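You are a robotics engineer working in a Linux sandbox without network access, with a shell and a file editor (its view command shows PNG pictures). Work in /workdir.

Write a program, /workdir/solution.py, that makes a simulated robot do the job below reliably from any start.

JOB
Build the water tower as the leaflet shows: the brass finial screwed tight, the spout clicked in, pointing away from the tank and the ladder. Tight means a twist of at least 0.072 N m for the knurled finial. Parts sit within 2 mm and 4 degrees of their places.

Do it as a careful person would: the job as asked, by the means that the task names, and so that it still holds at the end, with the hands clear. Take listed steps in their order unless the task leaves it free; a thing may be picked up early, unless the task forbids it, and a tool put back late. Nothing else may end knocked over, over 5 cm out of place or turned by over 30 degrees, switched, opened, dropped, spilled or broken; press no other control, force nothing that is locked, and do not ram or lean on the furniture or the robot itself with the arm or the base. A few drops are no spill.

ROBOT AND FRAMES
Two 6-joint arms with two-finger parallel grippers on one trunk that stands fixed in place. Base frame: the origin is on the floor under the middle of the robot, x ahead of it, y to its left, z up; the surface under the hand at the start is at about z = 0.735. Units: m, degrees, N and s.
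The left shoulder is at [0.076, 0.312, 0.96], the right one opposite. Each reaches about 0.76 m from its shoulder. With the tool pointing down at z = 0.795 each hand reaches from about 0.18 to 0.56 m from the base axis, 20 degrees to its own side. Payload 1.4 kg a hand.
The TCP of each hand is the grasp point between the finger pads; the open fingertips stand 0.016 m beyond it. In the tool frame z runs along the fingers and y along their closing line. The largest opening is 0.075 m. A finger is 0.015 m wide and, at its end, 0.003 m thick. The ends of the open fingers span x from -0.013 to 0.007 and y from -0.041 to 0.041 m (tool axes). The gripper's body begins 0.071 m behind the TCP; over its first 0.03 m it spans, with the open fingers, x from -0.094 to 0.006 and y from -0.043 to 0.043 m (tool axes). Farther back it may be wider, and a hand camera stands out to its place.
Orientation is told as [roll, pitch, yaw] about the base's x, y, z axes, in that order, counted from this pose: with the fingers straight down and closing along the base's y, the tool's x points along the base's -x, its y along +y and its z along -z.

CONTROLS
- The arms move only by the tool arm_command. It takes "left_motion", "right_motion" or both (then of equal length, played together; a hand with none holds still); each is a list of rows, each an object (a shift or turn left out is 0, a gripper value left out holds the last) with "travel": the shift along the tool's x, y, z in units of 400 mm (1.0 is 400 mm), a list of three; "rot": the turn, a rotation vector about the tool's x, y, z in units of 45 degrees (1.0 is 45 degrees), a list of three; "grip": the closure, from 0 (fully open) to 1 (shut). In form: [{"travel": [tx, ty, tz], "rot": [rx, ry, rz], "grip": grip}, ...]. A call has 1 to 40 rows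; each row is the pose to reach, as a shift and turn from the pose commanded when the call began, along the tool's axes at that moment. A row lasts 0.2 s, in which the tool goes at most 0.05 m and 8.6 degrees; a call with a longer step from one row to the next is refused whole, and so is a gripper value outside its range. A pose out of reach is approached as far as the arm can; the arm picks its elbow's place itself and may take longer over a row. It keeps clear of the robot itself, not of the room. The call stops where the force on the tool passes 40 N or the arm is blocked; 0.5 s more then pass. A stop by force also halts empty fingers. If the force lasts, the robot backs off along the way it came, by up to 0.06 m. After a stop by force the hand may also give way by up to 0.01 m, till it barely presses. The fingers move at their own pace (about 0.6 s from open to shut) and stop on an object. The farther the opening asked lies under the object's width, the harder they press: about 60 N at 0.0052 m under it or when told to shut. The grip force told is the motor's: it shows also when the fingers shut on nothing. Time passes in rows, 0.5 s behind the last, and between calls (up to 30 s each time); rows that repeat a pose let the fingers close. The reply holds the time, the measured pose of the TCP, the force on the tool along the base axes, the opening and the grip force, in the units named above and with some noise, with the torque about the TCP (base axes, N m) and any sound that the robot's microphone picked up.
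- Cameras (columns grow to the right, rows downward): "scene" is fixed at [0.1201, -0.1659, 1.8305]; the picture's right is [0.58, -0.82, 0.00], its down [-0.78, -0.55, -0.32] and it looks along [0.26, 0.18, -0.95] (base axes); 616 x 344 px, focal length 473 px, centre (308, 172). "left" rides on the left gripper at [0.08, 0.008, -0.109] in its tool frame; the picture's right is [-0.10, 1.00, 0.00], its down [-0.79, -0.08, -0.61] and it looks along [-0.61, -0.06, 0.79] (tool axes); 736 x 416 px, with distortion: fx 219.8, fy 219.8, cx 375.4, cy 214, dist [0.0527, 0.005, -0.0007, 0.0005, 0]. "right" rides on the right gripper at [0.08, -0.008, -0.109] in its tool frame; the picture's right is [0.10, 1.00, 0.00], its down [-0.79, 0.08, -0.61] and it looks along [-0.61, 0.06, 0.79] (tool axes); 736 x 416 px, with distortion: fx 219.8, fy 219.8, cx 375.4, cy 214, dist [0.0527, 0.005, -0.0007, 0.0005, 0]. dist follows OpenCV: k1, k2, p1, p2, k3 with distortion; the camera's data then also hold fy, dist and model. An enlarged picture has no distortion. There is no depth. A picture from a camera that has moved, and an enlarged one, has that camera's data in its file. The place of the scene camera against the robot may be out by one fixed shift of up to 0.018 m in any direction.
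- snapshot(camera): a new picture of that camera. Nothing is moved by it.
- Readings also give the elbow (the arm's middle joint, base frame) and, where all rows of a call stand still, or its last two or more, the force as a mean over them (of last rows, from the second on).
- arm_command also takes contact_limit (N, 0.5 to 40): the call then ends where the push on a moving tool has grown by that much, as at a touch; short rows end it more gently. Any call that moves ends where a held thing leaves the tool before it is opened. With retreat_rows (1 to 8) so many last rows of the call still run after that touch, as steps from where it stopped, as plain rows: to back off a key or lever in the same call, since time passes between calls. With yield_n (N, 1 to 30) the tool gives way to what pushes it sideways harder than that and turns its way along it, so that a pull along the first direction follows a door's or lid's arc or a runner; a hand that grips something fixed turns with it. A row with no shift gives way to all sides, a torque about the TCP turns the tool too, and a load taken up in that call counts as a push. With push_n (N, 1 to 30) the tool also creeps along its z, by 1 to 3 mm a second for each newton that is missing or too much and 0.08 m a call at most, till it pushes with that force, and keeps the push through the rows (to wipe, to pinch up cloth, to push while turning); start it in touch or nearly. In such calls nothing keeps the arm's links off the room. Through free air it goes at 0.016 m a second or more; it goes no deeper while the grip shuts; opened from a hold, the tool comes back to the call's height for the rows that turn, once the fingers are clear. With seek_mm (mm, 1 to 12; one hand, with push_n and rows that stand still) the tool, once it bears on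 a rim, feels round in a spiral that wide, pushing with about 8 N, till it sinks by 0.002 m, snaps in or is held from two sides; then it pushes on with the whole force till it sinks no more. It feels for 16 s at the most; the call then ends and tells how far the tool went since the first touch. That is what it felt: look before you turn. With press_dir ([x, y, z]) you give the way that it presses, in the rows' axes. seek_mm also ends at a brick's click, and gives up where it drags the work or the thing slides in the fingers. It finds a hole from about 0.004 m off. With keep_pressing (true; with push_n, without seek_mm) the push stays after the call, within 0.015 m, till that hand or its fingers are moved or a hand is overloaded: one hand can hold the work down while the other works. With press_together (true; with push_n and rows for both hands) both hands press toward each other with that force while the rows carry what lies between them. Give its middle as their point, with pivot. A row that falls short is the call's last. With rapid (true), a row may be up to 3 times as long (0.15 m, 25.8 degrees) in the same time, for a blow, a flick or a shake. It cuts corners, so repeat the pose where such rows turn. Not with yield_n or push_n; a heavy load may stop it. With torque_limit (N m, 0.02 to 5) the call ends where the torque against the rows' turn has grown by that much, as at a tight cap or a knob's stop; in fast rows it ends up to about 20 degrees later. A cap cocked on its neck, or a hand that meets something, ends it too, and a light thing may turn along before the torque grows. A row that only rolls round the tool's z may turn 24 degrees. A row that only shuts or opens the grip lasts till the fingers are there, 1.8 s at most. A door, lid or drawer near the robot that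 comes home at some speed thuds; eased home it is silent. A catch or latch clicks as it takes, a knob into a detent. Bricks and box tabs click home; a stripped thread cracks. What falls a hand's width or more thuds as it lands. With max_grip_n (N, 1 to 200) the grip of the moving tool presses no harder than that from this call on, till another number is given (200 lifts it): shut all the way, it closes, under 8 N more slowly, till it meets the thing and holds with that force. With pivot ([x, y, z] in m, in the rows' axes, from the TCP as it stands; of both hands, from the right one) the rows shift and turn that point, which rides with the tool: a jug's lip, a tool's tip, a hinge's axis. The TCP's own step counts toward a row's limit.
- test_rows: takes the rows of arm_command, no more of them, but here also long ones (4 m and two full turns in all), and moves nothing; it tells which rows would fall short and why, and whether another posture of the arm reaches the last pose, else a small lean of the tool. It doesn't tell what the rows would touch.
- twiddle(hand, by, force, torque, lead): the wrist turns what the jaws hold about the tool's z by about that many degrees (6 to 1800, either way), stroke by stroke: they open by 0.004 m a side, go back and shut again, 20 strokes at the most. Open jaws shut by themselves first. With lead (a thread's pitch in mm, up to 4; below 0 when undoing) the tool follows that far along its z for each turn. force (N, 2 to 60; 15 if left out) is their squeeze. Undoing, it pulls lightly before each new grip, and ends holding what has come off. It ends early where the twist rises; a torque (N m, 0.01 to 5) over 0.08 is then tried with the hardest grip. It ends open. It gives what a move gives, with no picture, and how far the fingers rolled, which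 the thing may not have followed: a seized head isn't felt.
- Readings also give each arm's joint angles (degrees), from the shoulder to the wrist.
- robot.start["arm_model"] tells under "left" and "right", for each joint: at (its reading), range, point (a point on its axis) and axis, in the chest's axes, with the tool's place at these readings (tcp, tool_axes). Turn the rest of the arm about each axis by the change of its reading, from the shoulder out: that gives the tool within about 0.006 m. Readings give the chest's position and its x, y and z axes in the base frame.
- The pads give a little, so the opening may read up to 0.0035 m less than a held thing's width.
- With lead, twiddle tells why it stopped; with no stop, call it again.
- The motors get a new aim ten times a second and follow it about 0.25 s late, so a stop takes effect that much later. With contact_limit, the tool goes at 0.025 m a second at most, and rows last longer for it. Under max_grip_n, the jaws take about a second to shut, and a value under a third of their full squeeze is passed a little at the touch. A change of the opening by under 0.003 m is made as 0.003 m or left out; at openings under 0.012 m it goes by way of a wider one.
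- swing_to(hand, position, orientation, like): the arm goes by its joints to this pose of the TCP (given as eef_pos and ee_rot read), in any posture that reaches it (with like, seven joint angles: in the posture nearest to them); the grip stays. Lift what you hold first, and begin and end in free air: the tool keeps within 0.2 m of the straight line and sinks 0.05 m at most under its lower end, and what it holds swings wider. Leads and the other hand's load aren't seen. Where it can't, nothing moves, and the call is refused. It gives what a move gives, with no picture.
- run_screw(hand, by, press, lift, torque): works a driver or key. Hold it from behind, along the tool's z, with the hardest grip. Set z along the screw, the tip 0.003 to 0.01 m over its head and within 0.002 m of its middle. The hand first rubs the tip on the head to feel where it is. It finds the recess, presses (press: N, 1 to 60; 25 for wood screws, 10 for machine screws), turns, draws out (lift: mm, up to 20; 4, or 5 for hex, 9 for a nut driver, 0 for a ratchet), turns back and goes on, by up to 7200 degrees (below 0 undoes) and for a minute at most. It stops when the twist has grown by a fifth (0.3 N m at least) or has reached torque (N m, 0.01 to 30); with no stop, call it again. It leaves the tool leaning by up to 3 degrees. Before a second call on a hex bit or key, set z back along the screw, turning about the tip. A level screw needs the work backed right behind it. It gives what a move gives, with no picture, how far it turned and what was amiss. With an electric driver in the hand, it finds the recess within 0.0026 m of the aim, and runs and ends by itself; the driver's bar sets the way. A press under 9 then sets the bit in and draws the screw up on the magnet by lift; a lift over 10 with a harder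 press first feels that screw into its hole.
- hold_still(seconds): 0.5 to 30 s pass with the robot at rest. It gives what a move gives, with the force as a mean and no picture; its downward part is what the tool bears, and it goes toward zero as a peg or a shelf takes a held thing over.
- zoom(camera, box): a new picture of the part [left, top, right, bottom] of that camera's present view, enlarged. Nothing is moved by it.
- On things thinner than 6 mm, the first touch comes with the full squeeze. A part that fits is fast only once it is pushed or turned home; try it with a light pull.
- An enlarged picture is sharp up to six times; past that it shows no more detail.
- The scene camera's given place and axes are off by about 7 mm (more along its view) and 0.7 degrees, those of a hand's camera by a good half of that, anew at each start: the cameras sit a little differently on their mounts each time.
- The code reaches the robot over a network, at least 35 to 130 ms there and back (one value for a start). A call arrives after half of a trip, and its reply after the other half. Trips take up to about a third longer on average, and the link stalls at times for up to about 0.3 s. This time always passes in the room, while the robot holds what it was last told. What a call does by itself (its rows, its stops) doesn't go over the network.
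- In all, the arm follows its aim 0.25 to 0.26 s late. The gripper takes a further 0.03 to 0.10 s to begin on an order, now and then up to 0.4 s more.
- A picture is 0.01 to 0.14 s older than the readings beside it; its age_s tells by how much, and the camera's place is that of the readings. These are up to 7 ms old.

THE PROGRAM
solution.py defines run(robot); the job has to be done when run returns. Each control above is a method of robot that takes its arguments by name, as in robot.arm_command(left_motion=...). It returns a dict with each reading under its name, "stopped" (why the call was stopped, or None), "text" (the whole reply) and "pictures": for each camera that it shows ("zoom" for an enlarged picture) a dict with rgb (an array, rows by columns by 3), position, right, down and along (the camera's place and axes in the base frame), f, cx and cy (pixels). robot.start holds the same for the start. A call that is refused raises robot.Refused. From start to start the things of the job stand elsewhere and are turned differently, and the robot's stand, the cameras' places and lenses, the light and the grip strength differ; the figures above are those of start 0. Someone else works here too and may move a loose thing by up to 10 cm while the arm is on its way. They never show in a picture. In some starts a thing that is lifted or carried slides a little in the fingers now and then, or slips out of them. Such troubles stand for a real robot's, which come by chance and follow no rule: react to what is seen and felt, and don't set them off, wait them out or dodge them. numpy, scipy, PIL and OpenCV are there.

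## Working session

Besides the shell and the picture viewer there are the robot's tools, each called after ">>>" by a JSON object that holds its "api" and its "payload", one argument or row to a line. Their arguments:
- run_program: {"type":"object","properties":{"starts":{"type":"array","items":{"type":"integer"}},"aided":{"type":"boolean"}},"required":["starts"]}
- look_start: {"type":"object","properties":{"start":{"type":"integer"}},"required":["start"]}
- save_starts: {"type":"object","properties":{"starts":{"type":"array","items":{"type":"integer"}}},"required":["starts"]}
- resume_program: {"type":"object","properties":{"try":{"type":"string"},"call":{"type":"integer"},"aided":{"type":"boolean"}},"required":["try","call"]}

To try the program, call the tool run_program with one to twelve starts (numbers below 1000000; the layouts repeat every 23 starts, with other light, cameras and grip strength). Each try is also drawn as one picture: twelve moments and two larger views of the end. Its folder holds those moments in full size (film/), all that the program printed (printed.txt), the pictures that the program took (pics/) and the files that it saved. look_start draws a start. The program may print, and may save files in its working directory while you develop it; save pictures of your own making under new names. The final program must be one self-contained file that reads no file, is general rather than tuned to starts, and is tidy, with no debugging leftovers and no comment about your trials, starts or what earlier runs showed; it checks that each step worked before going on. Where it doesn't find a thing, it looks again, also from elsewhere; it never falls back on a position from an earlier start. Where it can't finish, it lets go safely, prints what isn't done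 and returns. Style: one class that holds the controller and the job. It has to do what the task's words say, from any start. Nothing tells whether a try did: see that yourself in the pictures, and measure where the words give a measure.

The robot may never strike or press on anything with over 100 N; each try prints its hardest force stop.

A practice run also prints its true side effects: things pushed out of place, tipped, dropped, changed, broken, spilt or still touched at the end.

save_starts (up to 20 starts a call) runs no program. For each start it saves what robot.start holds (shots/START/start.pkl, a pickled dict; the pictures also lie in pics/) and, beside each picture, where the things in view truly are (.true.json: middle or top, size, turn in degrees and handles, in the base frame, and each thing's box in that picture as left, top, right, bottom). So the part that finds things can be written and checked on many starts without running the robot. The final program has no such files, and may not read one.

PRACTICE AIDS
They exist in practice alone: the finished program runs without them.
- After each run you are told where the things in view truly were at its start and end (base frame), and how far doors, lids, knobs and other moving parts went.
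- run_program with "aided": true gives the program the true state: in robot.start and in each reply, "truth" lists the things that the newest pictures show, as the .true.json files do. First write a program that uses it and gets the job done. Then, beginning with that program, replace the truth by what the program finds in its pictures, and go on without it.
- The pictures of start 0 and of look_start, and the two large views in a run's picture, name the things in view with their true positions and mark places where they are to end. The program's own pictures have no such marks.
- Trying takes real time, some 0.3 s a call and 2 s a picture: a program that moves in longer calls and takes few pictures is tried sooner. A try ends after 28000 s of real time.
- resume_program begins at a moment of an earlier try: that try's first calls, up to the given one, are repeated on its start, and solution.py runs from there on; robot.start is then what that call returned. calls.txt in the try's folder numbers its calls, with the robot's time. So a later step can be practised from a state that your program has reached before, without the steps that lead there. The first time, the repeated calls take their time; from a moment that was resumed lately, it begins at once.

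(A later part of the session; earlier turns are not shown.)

```bash
cd /workdir && grep "BASE\|SHOVE\|SETBACK\|PLAN\|see_base\|shove\|review" runs/026_start11/log.txt | cut -c1-150 | head -50; awk -F'[][]' '$2>=376 && $2<=395' runs/026_start11/log.txt | grep -v "fit identify 0.[0-5]" | cut -c1-150;  awk -F'[][]' '$2>=430' runs/026_start11/log.txt | grep -v "fit identify 0.[0-5]" | cut -c1-150 | head -70
```

```text
[339]   fit see_base 0.76/450 [-25.1   0.2   4.2  -0.1   3.8   0.7] sd [0.4 0.3 0.5 0.2 0.2 0.1]
[339] BASE (-25.1,0.2,4.2;t3.8,y0.7)
[339] SHOVE [-78.   -0.3   7. ] [-43.    0.1   7. ]
[343] shove l n5 lag [-0.   0.2  1.5 -0.  -0.2  0.3] F [-3.1  5.3  1.5] w0.0 tcp [-94.4  -0.2  35.9]
[345] shove l n6 lag [ 0.5 -0.1  2.  -0.  -0.3  0.4] F [-2.3  4.   1.1] w0.0 tcp [-93.9  -0.7  23.1]
[346] shove l n19 lag [-3.1 -2.3  0.3 -0.4  0.3 -0.2] F [-5.4  4.8  1.2] w0.0 tcp [-62.6  -2.3  21.5]
[347] shove l n13 lag [ 1.1 -1.3 -2.  -0.3  0.1 -0.5] F [ 2.9 -4.9 -1.9] w0.0 tcp [-75.5  -1.3  62.1]
[351]   fit see_base 0.72/450 [24.1  0.2 -0.7  0.  -1.   0.4] sd [0.5 0.4 0.6 0.2 0.2 0.2]
[351] BASE (-1.0,0.5,3.5;t2.8,y1.1)
[351] SHOVE [-55.4  59.5   7. ] [-43.3  59.7   7. ]
[355] shove l n5 lag [-2.2  0.8 -0.  -0.   0.3 -0.4] F [-4.8  3.8  2.4] w0.0 tcp [-63.2  69.6  34.6]
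[359] shove l n6 lag [-0.2 -0.2  0.9 -0.1 -0.1 -0.2] F [ 0.7 -0.4  1.7] w0.0 tcp [-60.3  68.8  22.6]
[360] shove l n8 lag [-5.5 -1.  -0.7 -0.4  1.  -0.3] F [-4.9  3.   0.7] w0.0 tcp [-53.6  68.3  21.2]
[361] shove l n14 lag [ 0.1  0.  -1.7 -0.3  0.1  0.4] F [ 4.  -2.1 -2.4] w0.0 tcp [-53.2  85.7  62.3]
[365]   fit see_base 0.66/450 [ 1.  -0.3 -2.4 -0.1 -3.  -0.9] sd [0.4 0.4 0.6 0.2 0.2 0.2]
[365] BASE (-0.0,0.2,1.1;t0.4,y0.2)
[365]   fit review 0.04/111 [ 0.4 -0.   0.3  0.3 -0.7 -0.2] sd [0.4 0.3 0.5 0.6 0.7 0.9]
[365] BASE (0.0,0.0,0.0;t0.0,y0.0)
[396] PLAN leg right put az90/t45 (21.0,-23.0,8.0;t0.0,y0.0) w8 0.0s
[430] PLAN none leg
[430] PLAN none leg
[430] SHOVE [83.9 78.6  6. ] [ 95.5 122.    6. ]
[435] shove r n5 lag [-1.2 -0.5 -0.4  0.2  0.  -0.1] F [-4.1 -2.2  2.1] w0.0 tcp [75.1 75.5 33.1]
[440] shove r n6 lag [ 3.3  2.7  4.4  0.8 -1.1 -0.1] F [-5.  -2.6  3.6] w0.0 tcp [78.9 78.  25.3]
[441] shove r n24 lag [ 1.6  0.9  2.4  0.4 -0.5  0.1] F [-5.5 -3.4  1.4] w0.0 tcp [ 88.6 119.6  23.5]
[442] shove r n13 lag [ 0.7  0.7 -2.3  0.1 -0.3  0.1] F [ 5.2  3.  -2. ] w0.0 tcp [ 71.5 120.2  60.7]
[471] PLAN none leg
[471] PLAN none leg
[471] SHOVE [83.  80.9  6.6] [ 94.6 124.3   6.6]
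[476] shove r n5 lag [-0.8  0.6 -0.1  0.3 -0.  -0.3] F [-6.2 -3.8  1.3] w0.0 tcp [74.7 78.9 33.9]
[479] shove r n6 lag [ 2.2  1.4  4.6  0.6 -0.6 -0.2] F [-1.4 -0.1  3.9] w0.0 tcp [77.4 79.2 25.4]
[480] shove r n24 lag [ 1.   1.5  1.3  0.2 -0.4  0.2] F [-5.  -4.1  0.7] w0.0 tcp [ 87.7 122.8  22.1]
[481] shove r n13 lag [ 0.5  0.9 -2.1 -0.  -0.   0.5] F [ 5.2  3.8 -0.7] w0.0 tcp [ 70.3 122.7  61.5]
[490] PLAN none leg
[490] PLAN none leg
[490] SHOVE [326.8 513.3 -20.6] [349.3 474.3 -20.6]
[490] SETBACK leg the leg can be neither grasped nor pushed ['advance', 'dislodge']
[490] PLAN none leg
[490] PLAN none leg
[490] SHOVE [326.8 513.3 -20.6] [349.3 474.3 -20.6]
[490] SETBACK leg the leg can be neither grasped nor pushed ['advance', 'dislodge']
[490] PLAN none leg
[490] PLAN none leg
[490] SHOVE [326.8 513.3 -20.6] [349.3 474.3 -20.6]
[490] SETBACK leg the leg can be neither grasped nor pushed ['advance', 'dislodge']
[490] PLAN none leg
[490] PLAN none leg
[490] SHOVE [326.8 513.3 -20.6] [349.3 474.3 -20.6]
[490] SETBACK leg the leg can be neither grasped nor pushed ['advance', 'dislodge']
[376]   fit look 0.83/436 [ 1.1  1.2  0.3 -0.1  0.1  0.1] sd [0.3 0.3 0.3 0.1 0.1 0. ]
[378] travel l n22 lag [ 1.3  1.  -0.4  0.1  0.1 -0.4] F [2.3 2.  2.5] w12.9 tcp [-256.9  586.   258.1]
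[379] travel r n18 lag [ 1.3 -0.4 -0.2 -0.1 -0.3  0.1] F [-5.9 -0.5 -2.3] w7.6 part (-46.8,-40.6,121.9;t44.8,y-41.7)
[380]   fit look 0.86/439 [ 0.8  0.5  0.1 -0.1  0.2 -0.1] sd [0.5 0.3 0.4 0.1 0.1 0.1]
[382]   fit identify 0.75/28 [ 1.7  2.4  0.1 -0.  -0.3 14.1] sd [0.6 0.3 1.  1.4 1.4 0.9]
[382]   fit identify 0.71/42 [ 3.4  1.6  2.3 -2.7 -3.8 13.8] sd [1.8 0.7 3.3 3.4 2.3 1.3]
[383] travel r n16 lag [-1.4  0.2 -1.8 -0.2  0.5 -0.8] F [ 2.4  0.7 -0.5] w7.6 part (-81.4,-110.1,120.9;t45.9,y24.4)
[384]   fit look 0.77/418 [ 0.2  1.2 -0.7 -0.  -0.   0.1] sd [0.4 0.5 0.3 0.1 0.1 0.1]
[386] travel r n17 lag [ 1.2 -0.1 -0.4  0.2  0.1  0.5] F [ 2.9 -1.7  1.3] w7.6 part (-276.9,-328.2,218.0;t34.4,y-40.6)
[387] travel l n21 lag [-0.1  0.8  1.9 -0.5  0.3 -0.3] F [-1.3  1.7  1.7] w12.9 tcp [-141.7  179.2  133. ]
[388]   fit look 0.83/430 [-0.3  0.2 -0.8 -0.1 -0.1 -0.1] sd [0.4 0.5 0.5 0.1 0.1 0.1]
[392] travel l n20 lag [-0.5  0.  -0.3  0.4 -0.   0.4] F [3.3 1.1 0.9] w12.9 tcp [-258.6  585.1  258.3]
[393] travel r n17 lag [ 2.2 -0.6  1.1  0.2 -0.4 -0.1] F [-4.7 -0.3 -1. ] w7.6 part (8.2,-155.4,113.4;t34.9,y-20.1)
[394]   fit look 0.88/421 [ 0.4 -0.3 -0.3  0.1 -0.1  0.1] sd [0.4 0.4 0.3 0.1 0.1 0.1]
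[430]   fit register 0.96/443 [ 0.3  0.1  0.  -0.  -0.   0. ] sd [0.3 0.3 0.2 0.1 0.1 0.1]
[430]   fit refit 0.90/432 [ 0.1 -0.2 -0.  -0.1  0.1 -0.2] sd [0.  0.  0.1 0.1 0.1 0.5]
[430] PLAN none leg
[430] PLAN none leg
[430] SHOVE [83.9 78.6  6. ] [ 95.5 122.    6. ]
[431] set_jaws r n4 lag [-0.3 -0.7 -2.7 -0.1  0.4 -0.2] F [ 5.1 -0.4 -0.5] w0.0 tcp [ 19.8 -44.9  85.2]
[432] travel l n29 lag [-0.5 -0.3 -1.8  0.1 -0.   0.1] F [ 0.5 -1.  -1.3] w74.9 tcp [-258.6  584.7  256.9]
[433] travel r n29 lag [ 0.2  0.4  2.3 -0.1  0.2  0.7] F [-0.4 -0.1  1.2] w0.0 tcp [59.2 76.5 65.3]
[434]   fit look 0.89/445 [-0.5  0.7 -0.5 -0.1 -0.1  0.1] sd [0.1 0.2 0.1 0.  0.1 0.1]
[435] shove r n5 lag [-1.2 -0.5 -0.4  0.2  0.  -0.1] F [-4.1 -2.2  2.1] w0.0 tcp [75.1 75.5 33.1]
[436] trim r n1 lag [-0.   0.4  0.2  0.5 -0.1 -0.2] F [-4.5 -2.4  2.1] w0.0 tcp [77.3 76.9 34. ]
[437] trim r n1 lag [ 1.4  1.4  1.4  0.7 -0.3 -0.3] F [1.9 0.9 0.4] w0.0 tcp [78.  77.4 34.7]
[438] trim r n1 lag [ 0.7  0.9 -0.2  0.7 -0.1 -0.3] F [0.9 0.8 0.4] w0.0 tcp [76.2 76.1 32.4]
[439] trim r n1 lag [-0.8  0.1 -2.5  0.1  0.1 -0. ] F [ 3.9  1.3 -0.5] w0.0 tcp [74.7 75.2 30.9]
[440] shove r n6 lag [ 3.3  2.7  4.4  0.8 -1.1 -0.1] F [-5.  -2.6  3.6] w0.0 tcp [78.9 78.  25.3]
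[441] shove r n24 lag [ 1.6  0.9  2.4  0.4 -0.5  0.1] F [-5.5 -3.4  1.4] w0.0 tcp [ 88.6 119.6  23.5]
[442] shove r n13 lag [ 0.7  0.7 -2.3  0.1 -0.3  0.1] F [ 5.2  3.  -2. ] w0.0 tcp [ 71.5 120.2  60.7]
[443] set_jaws r n1 lag [ 0.3 -0.4 -2.6  0.  -0.2  0.1] F [ 4.7  2.3 -1.5] w12.9 tcp [ 71.  119.1  60.4]
[444]   fit look 0.91/444 [ 0.9 -0.6  1.2  0.1 -0.   0.1] sd [0.2 0.2 0.2 0.1 0.1 0.1]
[445] travel r n29 lag [ 0.3 -0.3 -2.  -0.1 -0.1 -0.1] F [ 1.8 -1.1  1.5] w12.9 tcp [-264.2 -339.3  252.8]
[446] travel l n25 lag [-0.4  0.7  2.4  0.  -0.   0.5] F [-5.6  3.8 -0.7] w74.9 tcp [ 26.3 152.1 145.8]
[447]   fit look 0.78/415 [ 0.1 -0.7 -0.3 -0.1  0.2 -0.1] sd [0.4 0.4 0.5 0.1 0.1 0.1]
[449] travel l n14 lag [-0.2 -1.2  2.2 -0.3 -0.3 -0.5] F [-4.2  5.  -1. ] w74.9 tcp [ -3.3  90.2 145.4]
[450]   fit look 0.86/441 [ 0.7 -0.4  0.4  0.1  0.2  0. ] sd [0.3 0.3 0.3 0.1 0.1 0.1]
[453] travel l n11 lag [-0.9 -0.2 -1.   0.3 -0.1  0.5] F [ 4.2 -2.1  0.5] w74.9 tcp [-32.2 189.4 130. ]
[454]   fit look 0.82/432 [ 1.   1.4  0.3 -0.1  0.   0.2] sd [0.3 0.3 0.3 0.1 0.1 0. ]
[456] travel l n17 lag [ 0.2 -1.5  1.2 -0.5 -0.3 -0.6] F [-4.8  3.4 -1.1] w74.9 tcp [-10.6 181.  132.6]
[457]   fit look 0.86/423 [-1.   1.2 -0.5 -0.2 -0.2 -0.2] sd [0.4 0.4 0.3 0.1 0.1 0.1]
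[460] travel l n23 lag [-1.1 -0.4 -1.2  0.   0.1  0.3] F [2.6 1.6 1.8] w74.9 tcp [-259.3  584.1  257.7]
[461] travel r n17 lag [ 0.6 -0.3 -0.5  0.1 -0.2  0.1] F [-3.3 -0.5 -1. ] w12.9 tcp [-106.3  -49.3  154.3]
[462]   fit look 0.86/441 [0.2 0.7 0.1 0.  0.2 0. ] sd [0.4 0.4 0.4 0.1 0.1 0.1]
[463]   fit identify 0.87/15 [-6.2  0.1 -0.5 -0.8 -0.1 15.4] sd [0.8 3.  1.  1.5 1.5 1.6]
[463]   fit identify 0.79/14 [-4.2  0.  -3.3 -7.9  1.4 10.1] sd [2.5 4.  3.2 6.3 7.9 5.1]
[464] travel r n17 lag [-0.1  0.9 -1.5  0.2 -0.2 -0.1] F [ 0.3  0.5 -1.4] w12.9 tcp [-264.7 -338.1  253.3]
[465] travel l n20 lag [-1.4  0.4 -0.2  0.   0.1 -0.3] F [ 0.6 -0.2  1.1] w74.9 tcp [-143.6  192.1  130.9]
[466]   fit look 0.81/411 [-0.1 -0.3 -0.4  0.  -0.  -0. ] sd [0.3 0.5 0.5 0.1 0.1 0.1]
[469] travel l n10 lag [ 0.6 -0.4  0.7  0.  -0.2 -0.4] F [-5.3  1.6 -1.4] w74.9 tcp [-41.9 273.8 147.3]
[470]   fit look 0.82/433 [ 1.   1.8 -1.6 -0.4  0.1  0.3] sd [0.6 0.5 0.4 0.1 0.1 0.1]
[471]   fit identify 0.92/298 [-0.8  0.4  0.4 -0.  -0.5  4.6] sd [0.6 0.5 0.8 0.4 0.6 0.3]
[471]   fit identify 0.92/298 [ -0.6   3.1   0.3   0.1  -0.5 -10.4] sd [0.6 0.5 0.8 0.4 0.6 0.3]
[471] PLAN none leg
[471] PLAN none leg
[471] SHOVE [83.  80.9  6.6] [ 94.6 124.3   6.6]
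[472] set_jaws r n4 lag [-0.8  0.5 -0.8  0.1 -0.1 -0.1] F [ 3.  -0.9  1.3] w0.0 tcp [-265.4 -338.2  253.5]
[473] travel l n19 lag [-2.  -0.9 -0.5 -0.3  0.5  0.4] F [2.  1.7 1.8] w74.9 tcp [-260.1  583.1  258.7]
[474] travel r n27 lag [-1.8 -1.   0.2  0.2  0.2 -0.5] F [-4.4 -1.6  0.2] w0.0 tcp [56.4 77.3 63.9]
[475]   fit look 0.89/445 [ 1.  -1.4 -0.3 -0.1 -0.  -0.2] sd [0.1 0.2 0.1 0.  0.1 0.1]
[476] shove r n5 lag [-0.8  0.6 -0.1  0.3 -0.  -0.3] F [-6.2 -3.8  1.3] w0.0 tcp [74.7 78.9 33.9]
[477] trim r n1 lag [ 0.5  0.7  1.5  0.4 -0.2 -0.3] F [-1.2 -0.3  0.2] w0.0 tcp [76.6 78.5 35.7]
[478] trim r n1 lag [ 0.6  0.6  1.7  0.4 -0.3 -0.4] F [-0.4 -0.3  1.2] w0.0 tcp [75.8 78.3 34.7]
[479] shove r n6 lag [ 2.2  1.4  4.6  0.6 -0.6 -0.2] F [-1.4 -0.1  3.9] w0.0 tcp [77.4 79.2 25.4]
[480] shove r n24 lag [ 1.   1.5  1.3  0.2 -0.4  0.2] F [-5.  -4.1  0.7] w0.0 tcp [ 87.7 122.8  22.1]
[481] shove r n13 lag [ 0.5  0.9 -2.1 -0.  -0.   0.5] F [ 5.2  3.8 -0.7] w0.0 tcp [ 70.3 122.7  61.5]
[482] set_jaws r n1 lag [ 0.3  0.8 -2.2 -0.   0.1  0.3] F [ 2.2  1.6 -1.4] w12.9 tcp [ 70.1 122.6  61.4]
[483]   fit look 0.89/440 [-1.   2.2  1.1  0.1  0.   0.3] sd [0.2 0.2 0.2 0.1 0.1 0.1]
[484] travel r n28 lag [ 1.6 -0.7 -0.8 -0.2 -0.1 -0.1] F [ 2.6 -2.   0.9] w12.9 tcp [-262.9 -339.8  254. ]
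[485] travel l n23 lag [ 0.7 -0.3  2.4 -0.2 -0.2  0.4] F [-4.2  3.4 -0.9] w74.9 tcp [  2.6 165.3 165.1]
[486]   fit look 0.81/430 [ 0.4 -0.9 -0.4 -0.1  0.2 -0.2] sd [0.4 0.4 0.4 0.1 0.1 0. ]
[488] travel l n12 lag [-1.2 -0.1 -2.1  0.2  0.5 -0.4] F [ 3.2 -2.4 -0.6] w74.9 tcp [-49.1  85.7 141. ]
[489]   fit look 0.83/446 [ 0.6 -0.5  1.   0.1  0.1 -0. ] sd [0.3 0.3 0.4 0.1 0.1 0.1]
[490]   fit identify 0.66/179 [-15.4   5.7 -24.2  -0.1  19.   -4.9] sd [2.2 1.9 1.  1.7 1.2 2.7]
[490]   fit identify 0.70/243 [-14.2   7.6 -23.7  -3.   20.1 -18.5] sd [2.4 2.  1.1 1.  0.8 1.8]
[490]   fit identify 0.67/202 [-18.2  10.5 -25.1  -5.6  23.8 -12.7] sd [2.7 2.3 1.2 0.7 1.  1.5]
[490] PLAN none leg
[490] PLAN none leg
[490] SHOVE [326.8 513.3 -20.6] [349.3 474.3 -20.6]
[490] SETBACK leg the leg can be neither grasped nor pushed ['advance', 'dislodge']
[490] PLAN none leg
[490] PLAN none leg
[490] SHOVE [326.8 513.3 -20.6] [349.3 474.3 -20.6]
```

```bash
cd /workdir && cat runs/015_start8/printed.txt | cut -c1-200 | head -20; awk -F'[][]' '$2>=588 && $2<=598' runs/015_start8/log.txt | cut -c1-170; echo; grep "PLAN\|SETBACK" runs/023_start12/log.txt | tail -12| cut -c1-170; awk -F'[][]' '$2>=1175 && $2<=1183' runs/023_start12/log.txt | cut -c1-170; echo;  grep "PLAN ladder\|SETBACK" runs/024_start22/log.txt | cut -c1-170; awk -F'[][]' '$2>=744 && $2<=754' runs/024_start22/log.txt | cut -c1-170
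```

```text
   SOUND 597 heard: thud
Traceback (most recent call last):
  File "/workdir/debug.py", line 51, in play
    try: return super().play(hand,aims,**kw)
                ~~~~~~~~~~~~^^^^^^^^^^^^^^^^
RuntimeError: the right hand was stopped: stopped in row 17 (right hand): the held thing left the tool; the commanded pose is now the measured one
[588] pick r n4 lag [ 1.7 -0.   1.7 -0.1 -0.3 -0.1] F [-6.  -1.7  1.5] w21.2 tcp [ 110.9 -149.4   26. ]
[589]   fit look 0.00/0 [0. 0. 0. 0. 0. 0.] sd [0.6 0.7 0.7 0.1 0.1 0.1]
[589]   fit refit 0.84/161 [-0.7 -0.4 -0.4 -0.2  0.1 -0. ] sd [0.1 0.2 0.3 0.2 0.3 0.1]
[590] trim r n2 lag [ 1.  -0.1 -0.1 -0.2 -0.2 -0.1] F [ 7.   4.2 -1.4] w21.2 tcp [ 108.2 -149.9   21.4]
[591] trim r n1 lag [ 0.8  0.2 -1.2 -0.3 -0.3 -0.2] F [-2.6 -0.4 -0.3] w21.2 tcp [ 108.3 -149.6   21.4]
[592] trim r n1 lag [ 0.9  0.6 -1.3 -0.3 -0.3 -0.2] F [-4.4 -1.3 -0.4] w21.2 tcp [ 108.6 -149.4   22.2]
[593] set_jaws r n3 lag [ 3.4  0.9  2.2 -0.2 -0.8 -0.1] F [5.2 3.1 2.4] w12.4 tcp [ 111.1 -149.    25.6]
[594] pick r n4 lag [ 2.2  0.4 -1.4 -0.1 -0.5 -0.1] F [ 6.5  3.1 -2.9] w12.0 part (111.1,-157.4,23.5;r[-84.6 -58.1 -84.7])
[595]   fit look 0.00/0 [0. 0. 0. 0. 0. 0.] sd [0.6 0.7 0.7 0.1 0.1 0.1]
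[595]   fit check_hold 0.82/141 [ 0.5 -1.9 -4.1  3.8 -1.5  1.4] sd [0.2 0.2 0.4 0.2 0.3 0.1]
[596] pick r n5 lag [ 1.9  0.3 -0.8 -0.1 -0.6  0.2] F [ 8.2  1.9 -0.8] w12.0 part (103.6,-155.2,53.4;r[-79.9 -56.4 -86.2])
[596] PLAN finial right put az75/t86 (0.0,0.0,149.0;r[0. 0. 0.]) w15 0.1s
[597] travel r n21 lag [0. 0. 0. 0. 0. 0.] F [ 0.5  0.2 -0.9] w0.0 part (16.4,-8.8,190.8;r[ -2.5  -0.6 -92.4])

[923] PLAN spout left take az-90/t60 (0.8,43.2,72.9;t0.2,y-0.4) w12 0.5s
[937] PLAN spout left put az-90/t60 (0.4,43.5,72.9;t0.0,y0.2) w12 0.0s
[940] PLAN spout left put az-90/t52 (0.4,43.5,72.9;t0.0,y0.2) w12 0.0s
[996] PLAN spout left take az-90/t60 (0.2,44.5,73.2;t0.8,y0.0) w12 0.5s
[1000] PLAN spout left take az-89/t59/l-3 (-2.3,47.3,75.4;t3.5,y1.1) w12 0.8s
[1066] SETBACK spout the spout is not to be seen ['advance', 'pick', 'find_again', 'find']
[1125] SETBACK spout the spout is not to be seen ['advance', 'find']
[1160] PLAN spout left take az-92/t59 (3.5,66.0,74.7;t3.0,y-2.3) w12 0.7s
[1164] PLAN spout left take az-91/t55/l-3 (1.9,77.1,78.5;t5.6,y-0.6) w12 0.4s
[1168] PLAN spout left take az-91/t54/l-3 (2.1,82.8,79.4;t6.4,y-0.7) w12 0.3s
[1181] SETBACK spout the left hand was stopped: stopped in row 4 (left hand): the held thing left the tool; the commanded pose is now the measured one ['advance', 'pick',
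[1278] SETBACK spout the spout is not to be seen ['advance', 'find']
[1175] pick l n4 lag [-0.1 -0.   0.7 -0.1 -0.3 -0.3] F [-1.7  1.8  1. ] w32.0 tcp [  3.3  92.9 105.8]
[1176]   fit look 0.34/384 [-0.4  0.5  3.1  0.4 -0.2 -0. ] sd [0.3 0.2 0.1 0.  0.  0.1]
[1176]   fit refit 0.57/242 [-1.1  1.9 -2.1  0.3  0.5 -1.2] sd [0.  0.4 0.  0.1 0.1 0.1]
[1177] trim l n2 lag [ 1.6 -0.5  0.6 -0.2 -0.3  0.4] F [-4.4  1.7  0.4] w32.0 tcp [  4.1  94.2 102.1]
[1178] trim l n1 lag [ 1.3  0.1 -0.5  0.2 -0.3  0.2] F [-2.8  0.8  1.1] w32.0 tcp [  2.4  95.4 101. ]
[1179] trim l n1 lag [ 1.1  0.2 -0.7  0.  -0.1  0.1] F [-1.6  0.4  1. ] w32.0 tcp [  2.   95.2 101.5]
[1180] set_jaws l n4 lag [ 0.7 -0.3 -0.6 -0.3  0.1  0.1] F [-0.5 -0.7  1.1] w10.5 tcp [  1.7  94.6 101.5]
[1181] pick l n4 lag [0. 0. 0. 0. 0. 0.] F [ 0.8 -0.3 -1.1] w4.3 part (-0.7,86.9,89.4;t7.5,y-1.7)
[1181] SETBACK spout the left hand was stopped: stopped in row 4 (left hand): the held thing left the tool; the commanded pose is now the measured one ['advance', 'pick',
[1182] set_jaws l n1 lag [-0.2  0.2  0.   0.   0.1  0. ] F [-0.5  0.1 -1.2] w19.1 tcp [  1.2  96.8 113.7]
[1183] recover l n3 lag [ 0.4  0.4 -2.2  0.2  0.2  0.1] F [ 0.3 -0.4 -2.1] w19.1 tcp [  3.2 106.3 129.4]

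[734] PLAN ladder right take az90/t50 (-55.0,300.0,0.0;t0.0,y0.0) w14 0.6s
[750] PLAN ladder right put az90/t50 (0.0,-59.0,8.0;t0.0,y0.0) w14 0.0s
[753] PLAN ladder right put az-75/t50 (-15.0,-231.0,0.0;t0.0,y15.0) w14 6.4s
[769] PLAN ladder right take az106/t-38 (-14.4,-233.5,1.9;t2.0,y-164.4) w14 1.1s
[774] PLAN ladder right take az105/t-40 (-12.4,-237.4,1.3;t0.4,y-165.4) w14 1.1s
[788] PLAN ladder right put az-90/t-40 (0.0,-59.0,8.0;t0.0,y0.0) w14 0.0s
[822] SETBACK spout no way to grasp the spout ['advance', 'plan', 'plan', 'plan', 'plan']
[822] SETBACK spout no way to grasp the spout ['advance', 'plan', 'plan', 'plan', 'plan']
[822] SETBACK spout no way to grasp the spout ['advance', 'plan', 'plan', 'plan', 'plan']
[822] SETBACK spout no way to grasp the spout ['advance', 'plan', 'plan', 'plan', 'plan']
[822] SETBACK spout no way to grasp the spout ['advance', 'plan', 'plan', 'plan', 'plan']
[822] SETBACK spout no way to grasp the spout ['advance', 'plan', 'plan', 'plan', 'plan']
[744] trim r n1 lag [-3.3  1.3  0.6  0.5  0.2  0.6] F [-5.8 -6.9  1.2] w34.2 tcp [-55.9 290.   33.5]
[745] trim r n1 lag [-2.3  2.6  2.7  0.6 -0.   0.6] F [-3.9 -3.8  1.8] w34.2 tcp [-54.1 291.2  36.7]
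[746] trim r n1 lag [-1.3  2.5  2.6  0.5 -0.   0.5] F [-4.8 -4.5  0.6] w34.2 tcp [-53.5 290.3  35.8]
[747] set_jaws r n4 lag [-1.8  2.7  2.5  0.6 -0.   0.5] F [-3.1 -3.5  0.4] w13.1 tcp [-54.  290.5  35.7]
[748] pick r n4 lag [-1.7  1.7 -1.   0.2  0.2  0.5] F [ 5.6  5.2 -1.5] w13.1 part (-54.3,298.4,12.5;t0.3,y1.7)
[749]   fit look 0.89/197 [ 2.1 -0.6  1.6 -0.1 -0.1  0. ] sd [0.3 0.3 0.2 0.1 0.  0.1]
[749]   fit check_hold 0.73/312 [ 0.1 -1.7  0.5  0.2 -0.3  0.1] sd [0.1 0.7 0.3 1.  0.1 0.3]
[750] pick r n5 lag [-0.5  1.3 -2.4  0.2  0.2 -0. ] F [ 4.   5.7 -2. ] w13.1 part (-52.6,283.4,43.0;t0.4,y1.3)
[750] PLAN ladder right put az90/t50 (0.0,-59.0,8.0;t0.0,y0.0) w14 0.0s
[751] travel r n27 lag [ 0.1  1.   0.2 -0.1 -0.1  0.5] F [ 1.5 -0.4  1.2] w13.1 part (0.2,-72.8,55.0;t0.1,y0.5)
[753]   fit look 0.68/713 [ 0.1  0.2  0.6 -0.1  0.  -0.1] sd [0.3 0.3 0.2 0.  0.1 0.1]
[753]   fit check_hold 0.66/311 [ 0.1 -4.4  1.1  0.2 -0.1  0.3] sd [0.1 0.6 0.3 1.  0.1 0.3]
[753] PLAN ladder right put az-75/t50 (-15.0,-231.0,0.0;t0.0,y15.0) w14 6.4s
```

```bash
cd /workdir && ls runs/026_start11/pics | grep png | tail -45 | tr '\n' ' '; grep -n "snapshot\|zoom" runs/026_start11/calls.txt | awk -F: '$1>=440' | tr '\n' ' '
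```

```text
436_left.png 437_zoom.png 438_zoom.png 439_zoom.png 442_right.png 443_zoom.png 444_zoom.png 446_right.png 447_zoom.png 451_left.png 452_zoom.png 455_zoom.png 456_zoom.png 462_zoom.png 463_zoom.png 465_zoom.png 466_zoom.png 473_zoom.png 478_zoom.png 479_zoom.png 484_right.png 494_right.png 498_left.png 499_zoom.png 501_left.png 502_zoom.png 503_zoom.png 505_left.png 506_zoom.png 508_left.png 509_zoom.png 510_zoom.png 514_right.png 515_zoom.png 518_left.png 519_zoom.png 520_zoom.png 522_left.png 523_zoom.png 527_right.png 536_right.png 539_left.png 540_zoom.png 542_left.png 543_zoom.png 444:444 721.6 s snapshot 447:447 735.3 s snapshot 448:448 735.9 s zoom 450:450 741.7 s snapshot 451:451 742.1 s zoom 452:452 744.2 s zoom 454:454 748.8 s snapshot 455:455 749.2 s zoom 457:457 755.5 s snapshot 458:458 755.8 s zoom 459:459 757.5 s zoom 462:462 769.1 s snapshot 463:463 769.4 s zoom 466:466 780.1 s snapshot 467:467 780.6 s zoom 468:468 780.8 s zoom 470:470 785.0 s snapshot 471:471 785.5 s zoom 475:475 801.5 s snapshot 483:483 816.6 s snapshot 486:486 829.7 s snapshot 487:487 830.2 s zoom 489:489 835.8 s snapshot 490:490 836.3 s zoom 
```

```bash
cd /workdir/runs/026_start11/pics && python3 /workdir/mont.py cols=2 494_right.png 498_left.png 499_zoom.png 501_left.png 502_zoom.png 503_zoom.png; ls /workdir/view/a.png; cat /workdir/mont.py | head -20
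```

```text
/workdir/view/a.png
import cv2, glob, numpy as np, sys
def mont(fs,cols=2,out='/workdir/view/a.png',scale=1.0,gamma=1.0):
    ims=[cv2.imread(f) if isinstance(f,str) else f for f in fs]
    if scale!=1: ims=[cv2.resize(i,None,fx=scale,fy=scale,interpolation=cv2.INTER_AREA if scale<1 else cv2.INTER_CUBIC) for i in ims]
    H=max(i.shape[0] for i in ims);W=max(i.shape[1] for i in ims)
    ims=[cv2.copyMakeBorder(i,0,H-i.shape[0],0,W-i.shape[1],0) for i in ims]
    for i,f in zip(ims,fs):
        if isinstance(f,str): cv2.putText(i,f.split('/')[-1][:-4],(3,14),0,0.5,(0,255,255),1)
    while len(ims)%cols: ims.append(ims[0]*0)
    im=np.vstack([np.hstack(ims[k:k+cols]) for k in range(0,len(ims),cols)])
    if gamma!=1: im=(255*(im/255.)**gamma).astype(np.uint8)
    cv2.imwrite(out,im)
if __name__=='__main__':
    a=sys.argv[1:]; kw={}
    while a and '=' in a[0]:
        k,v=a.pop(0).split('='); kw[k]=v if k=='out' else eval(v)
    mont(a,**kw)
```

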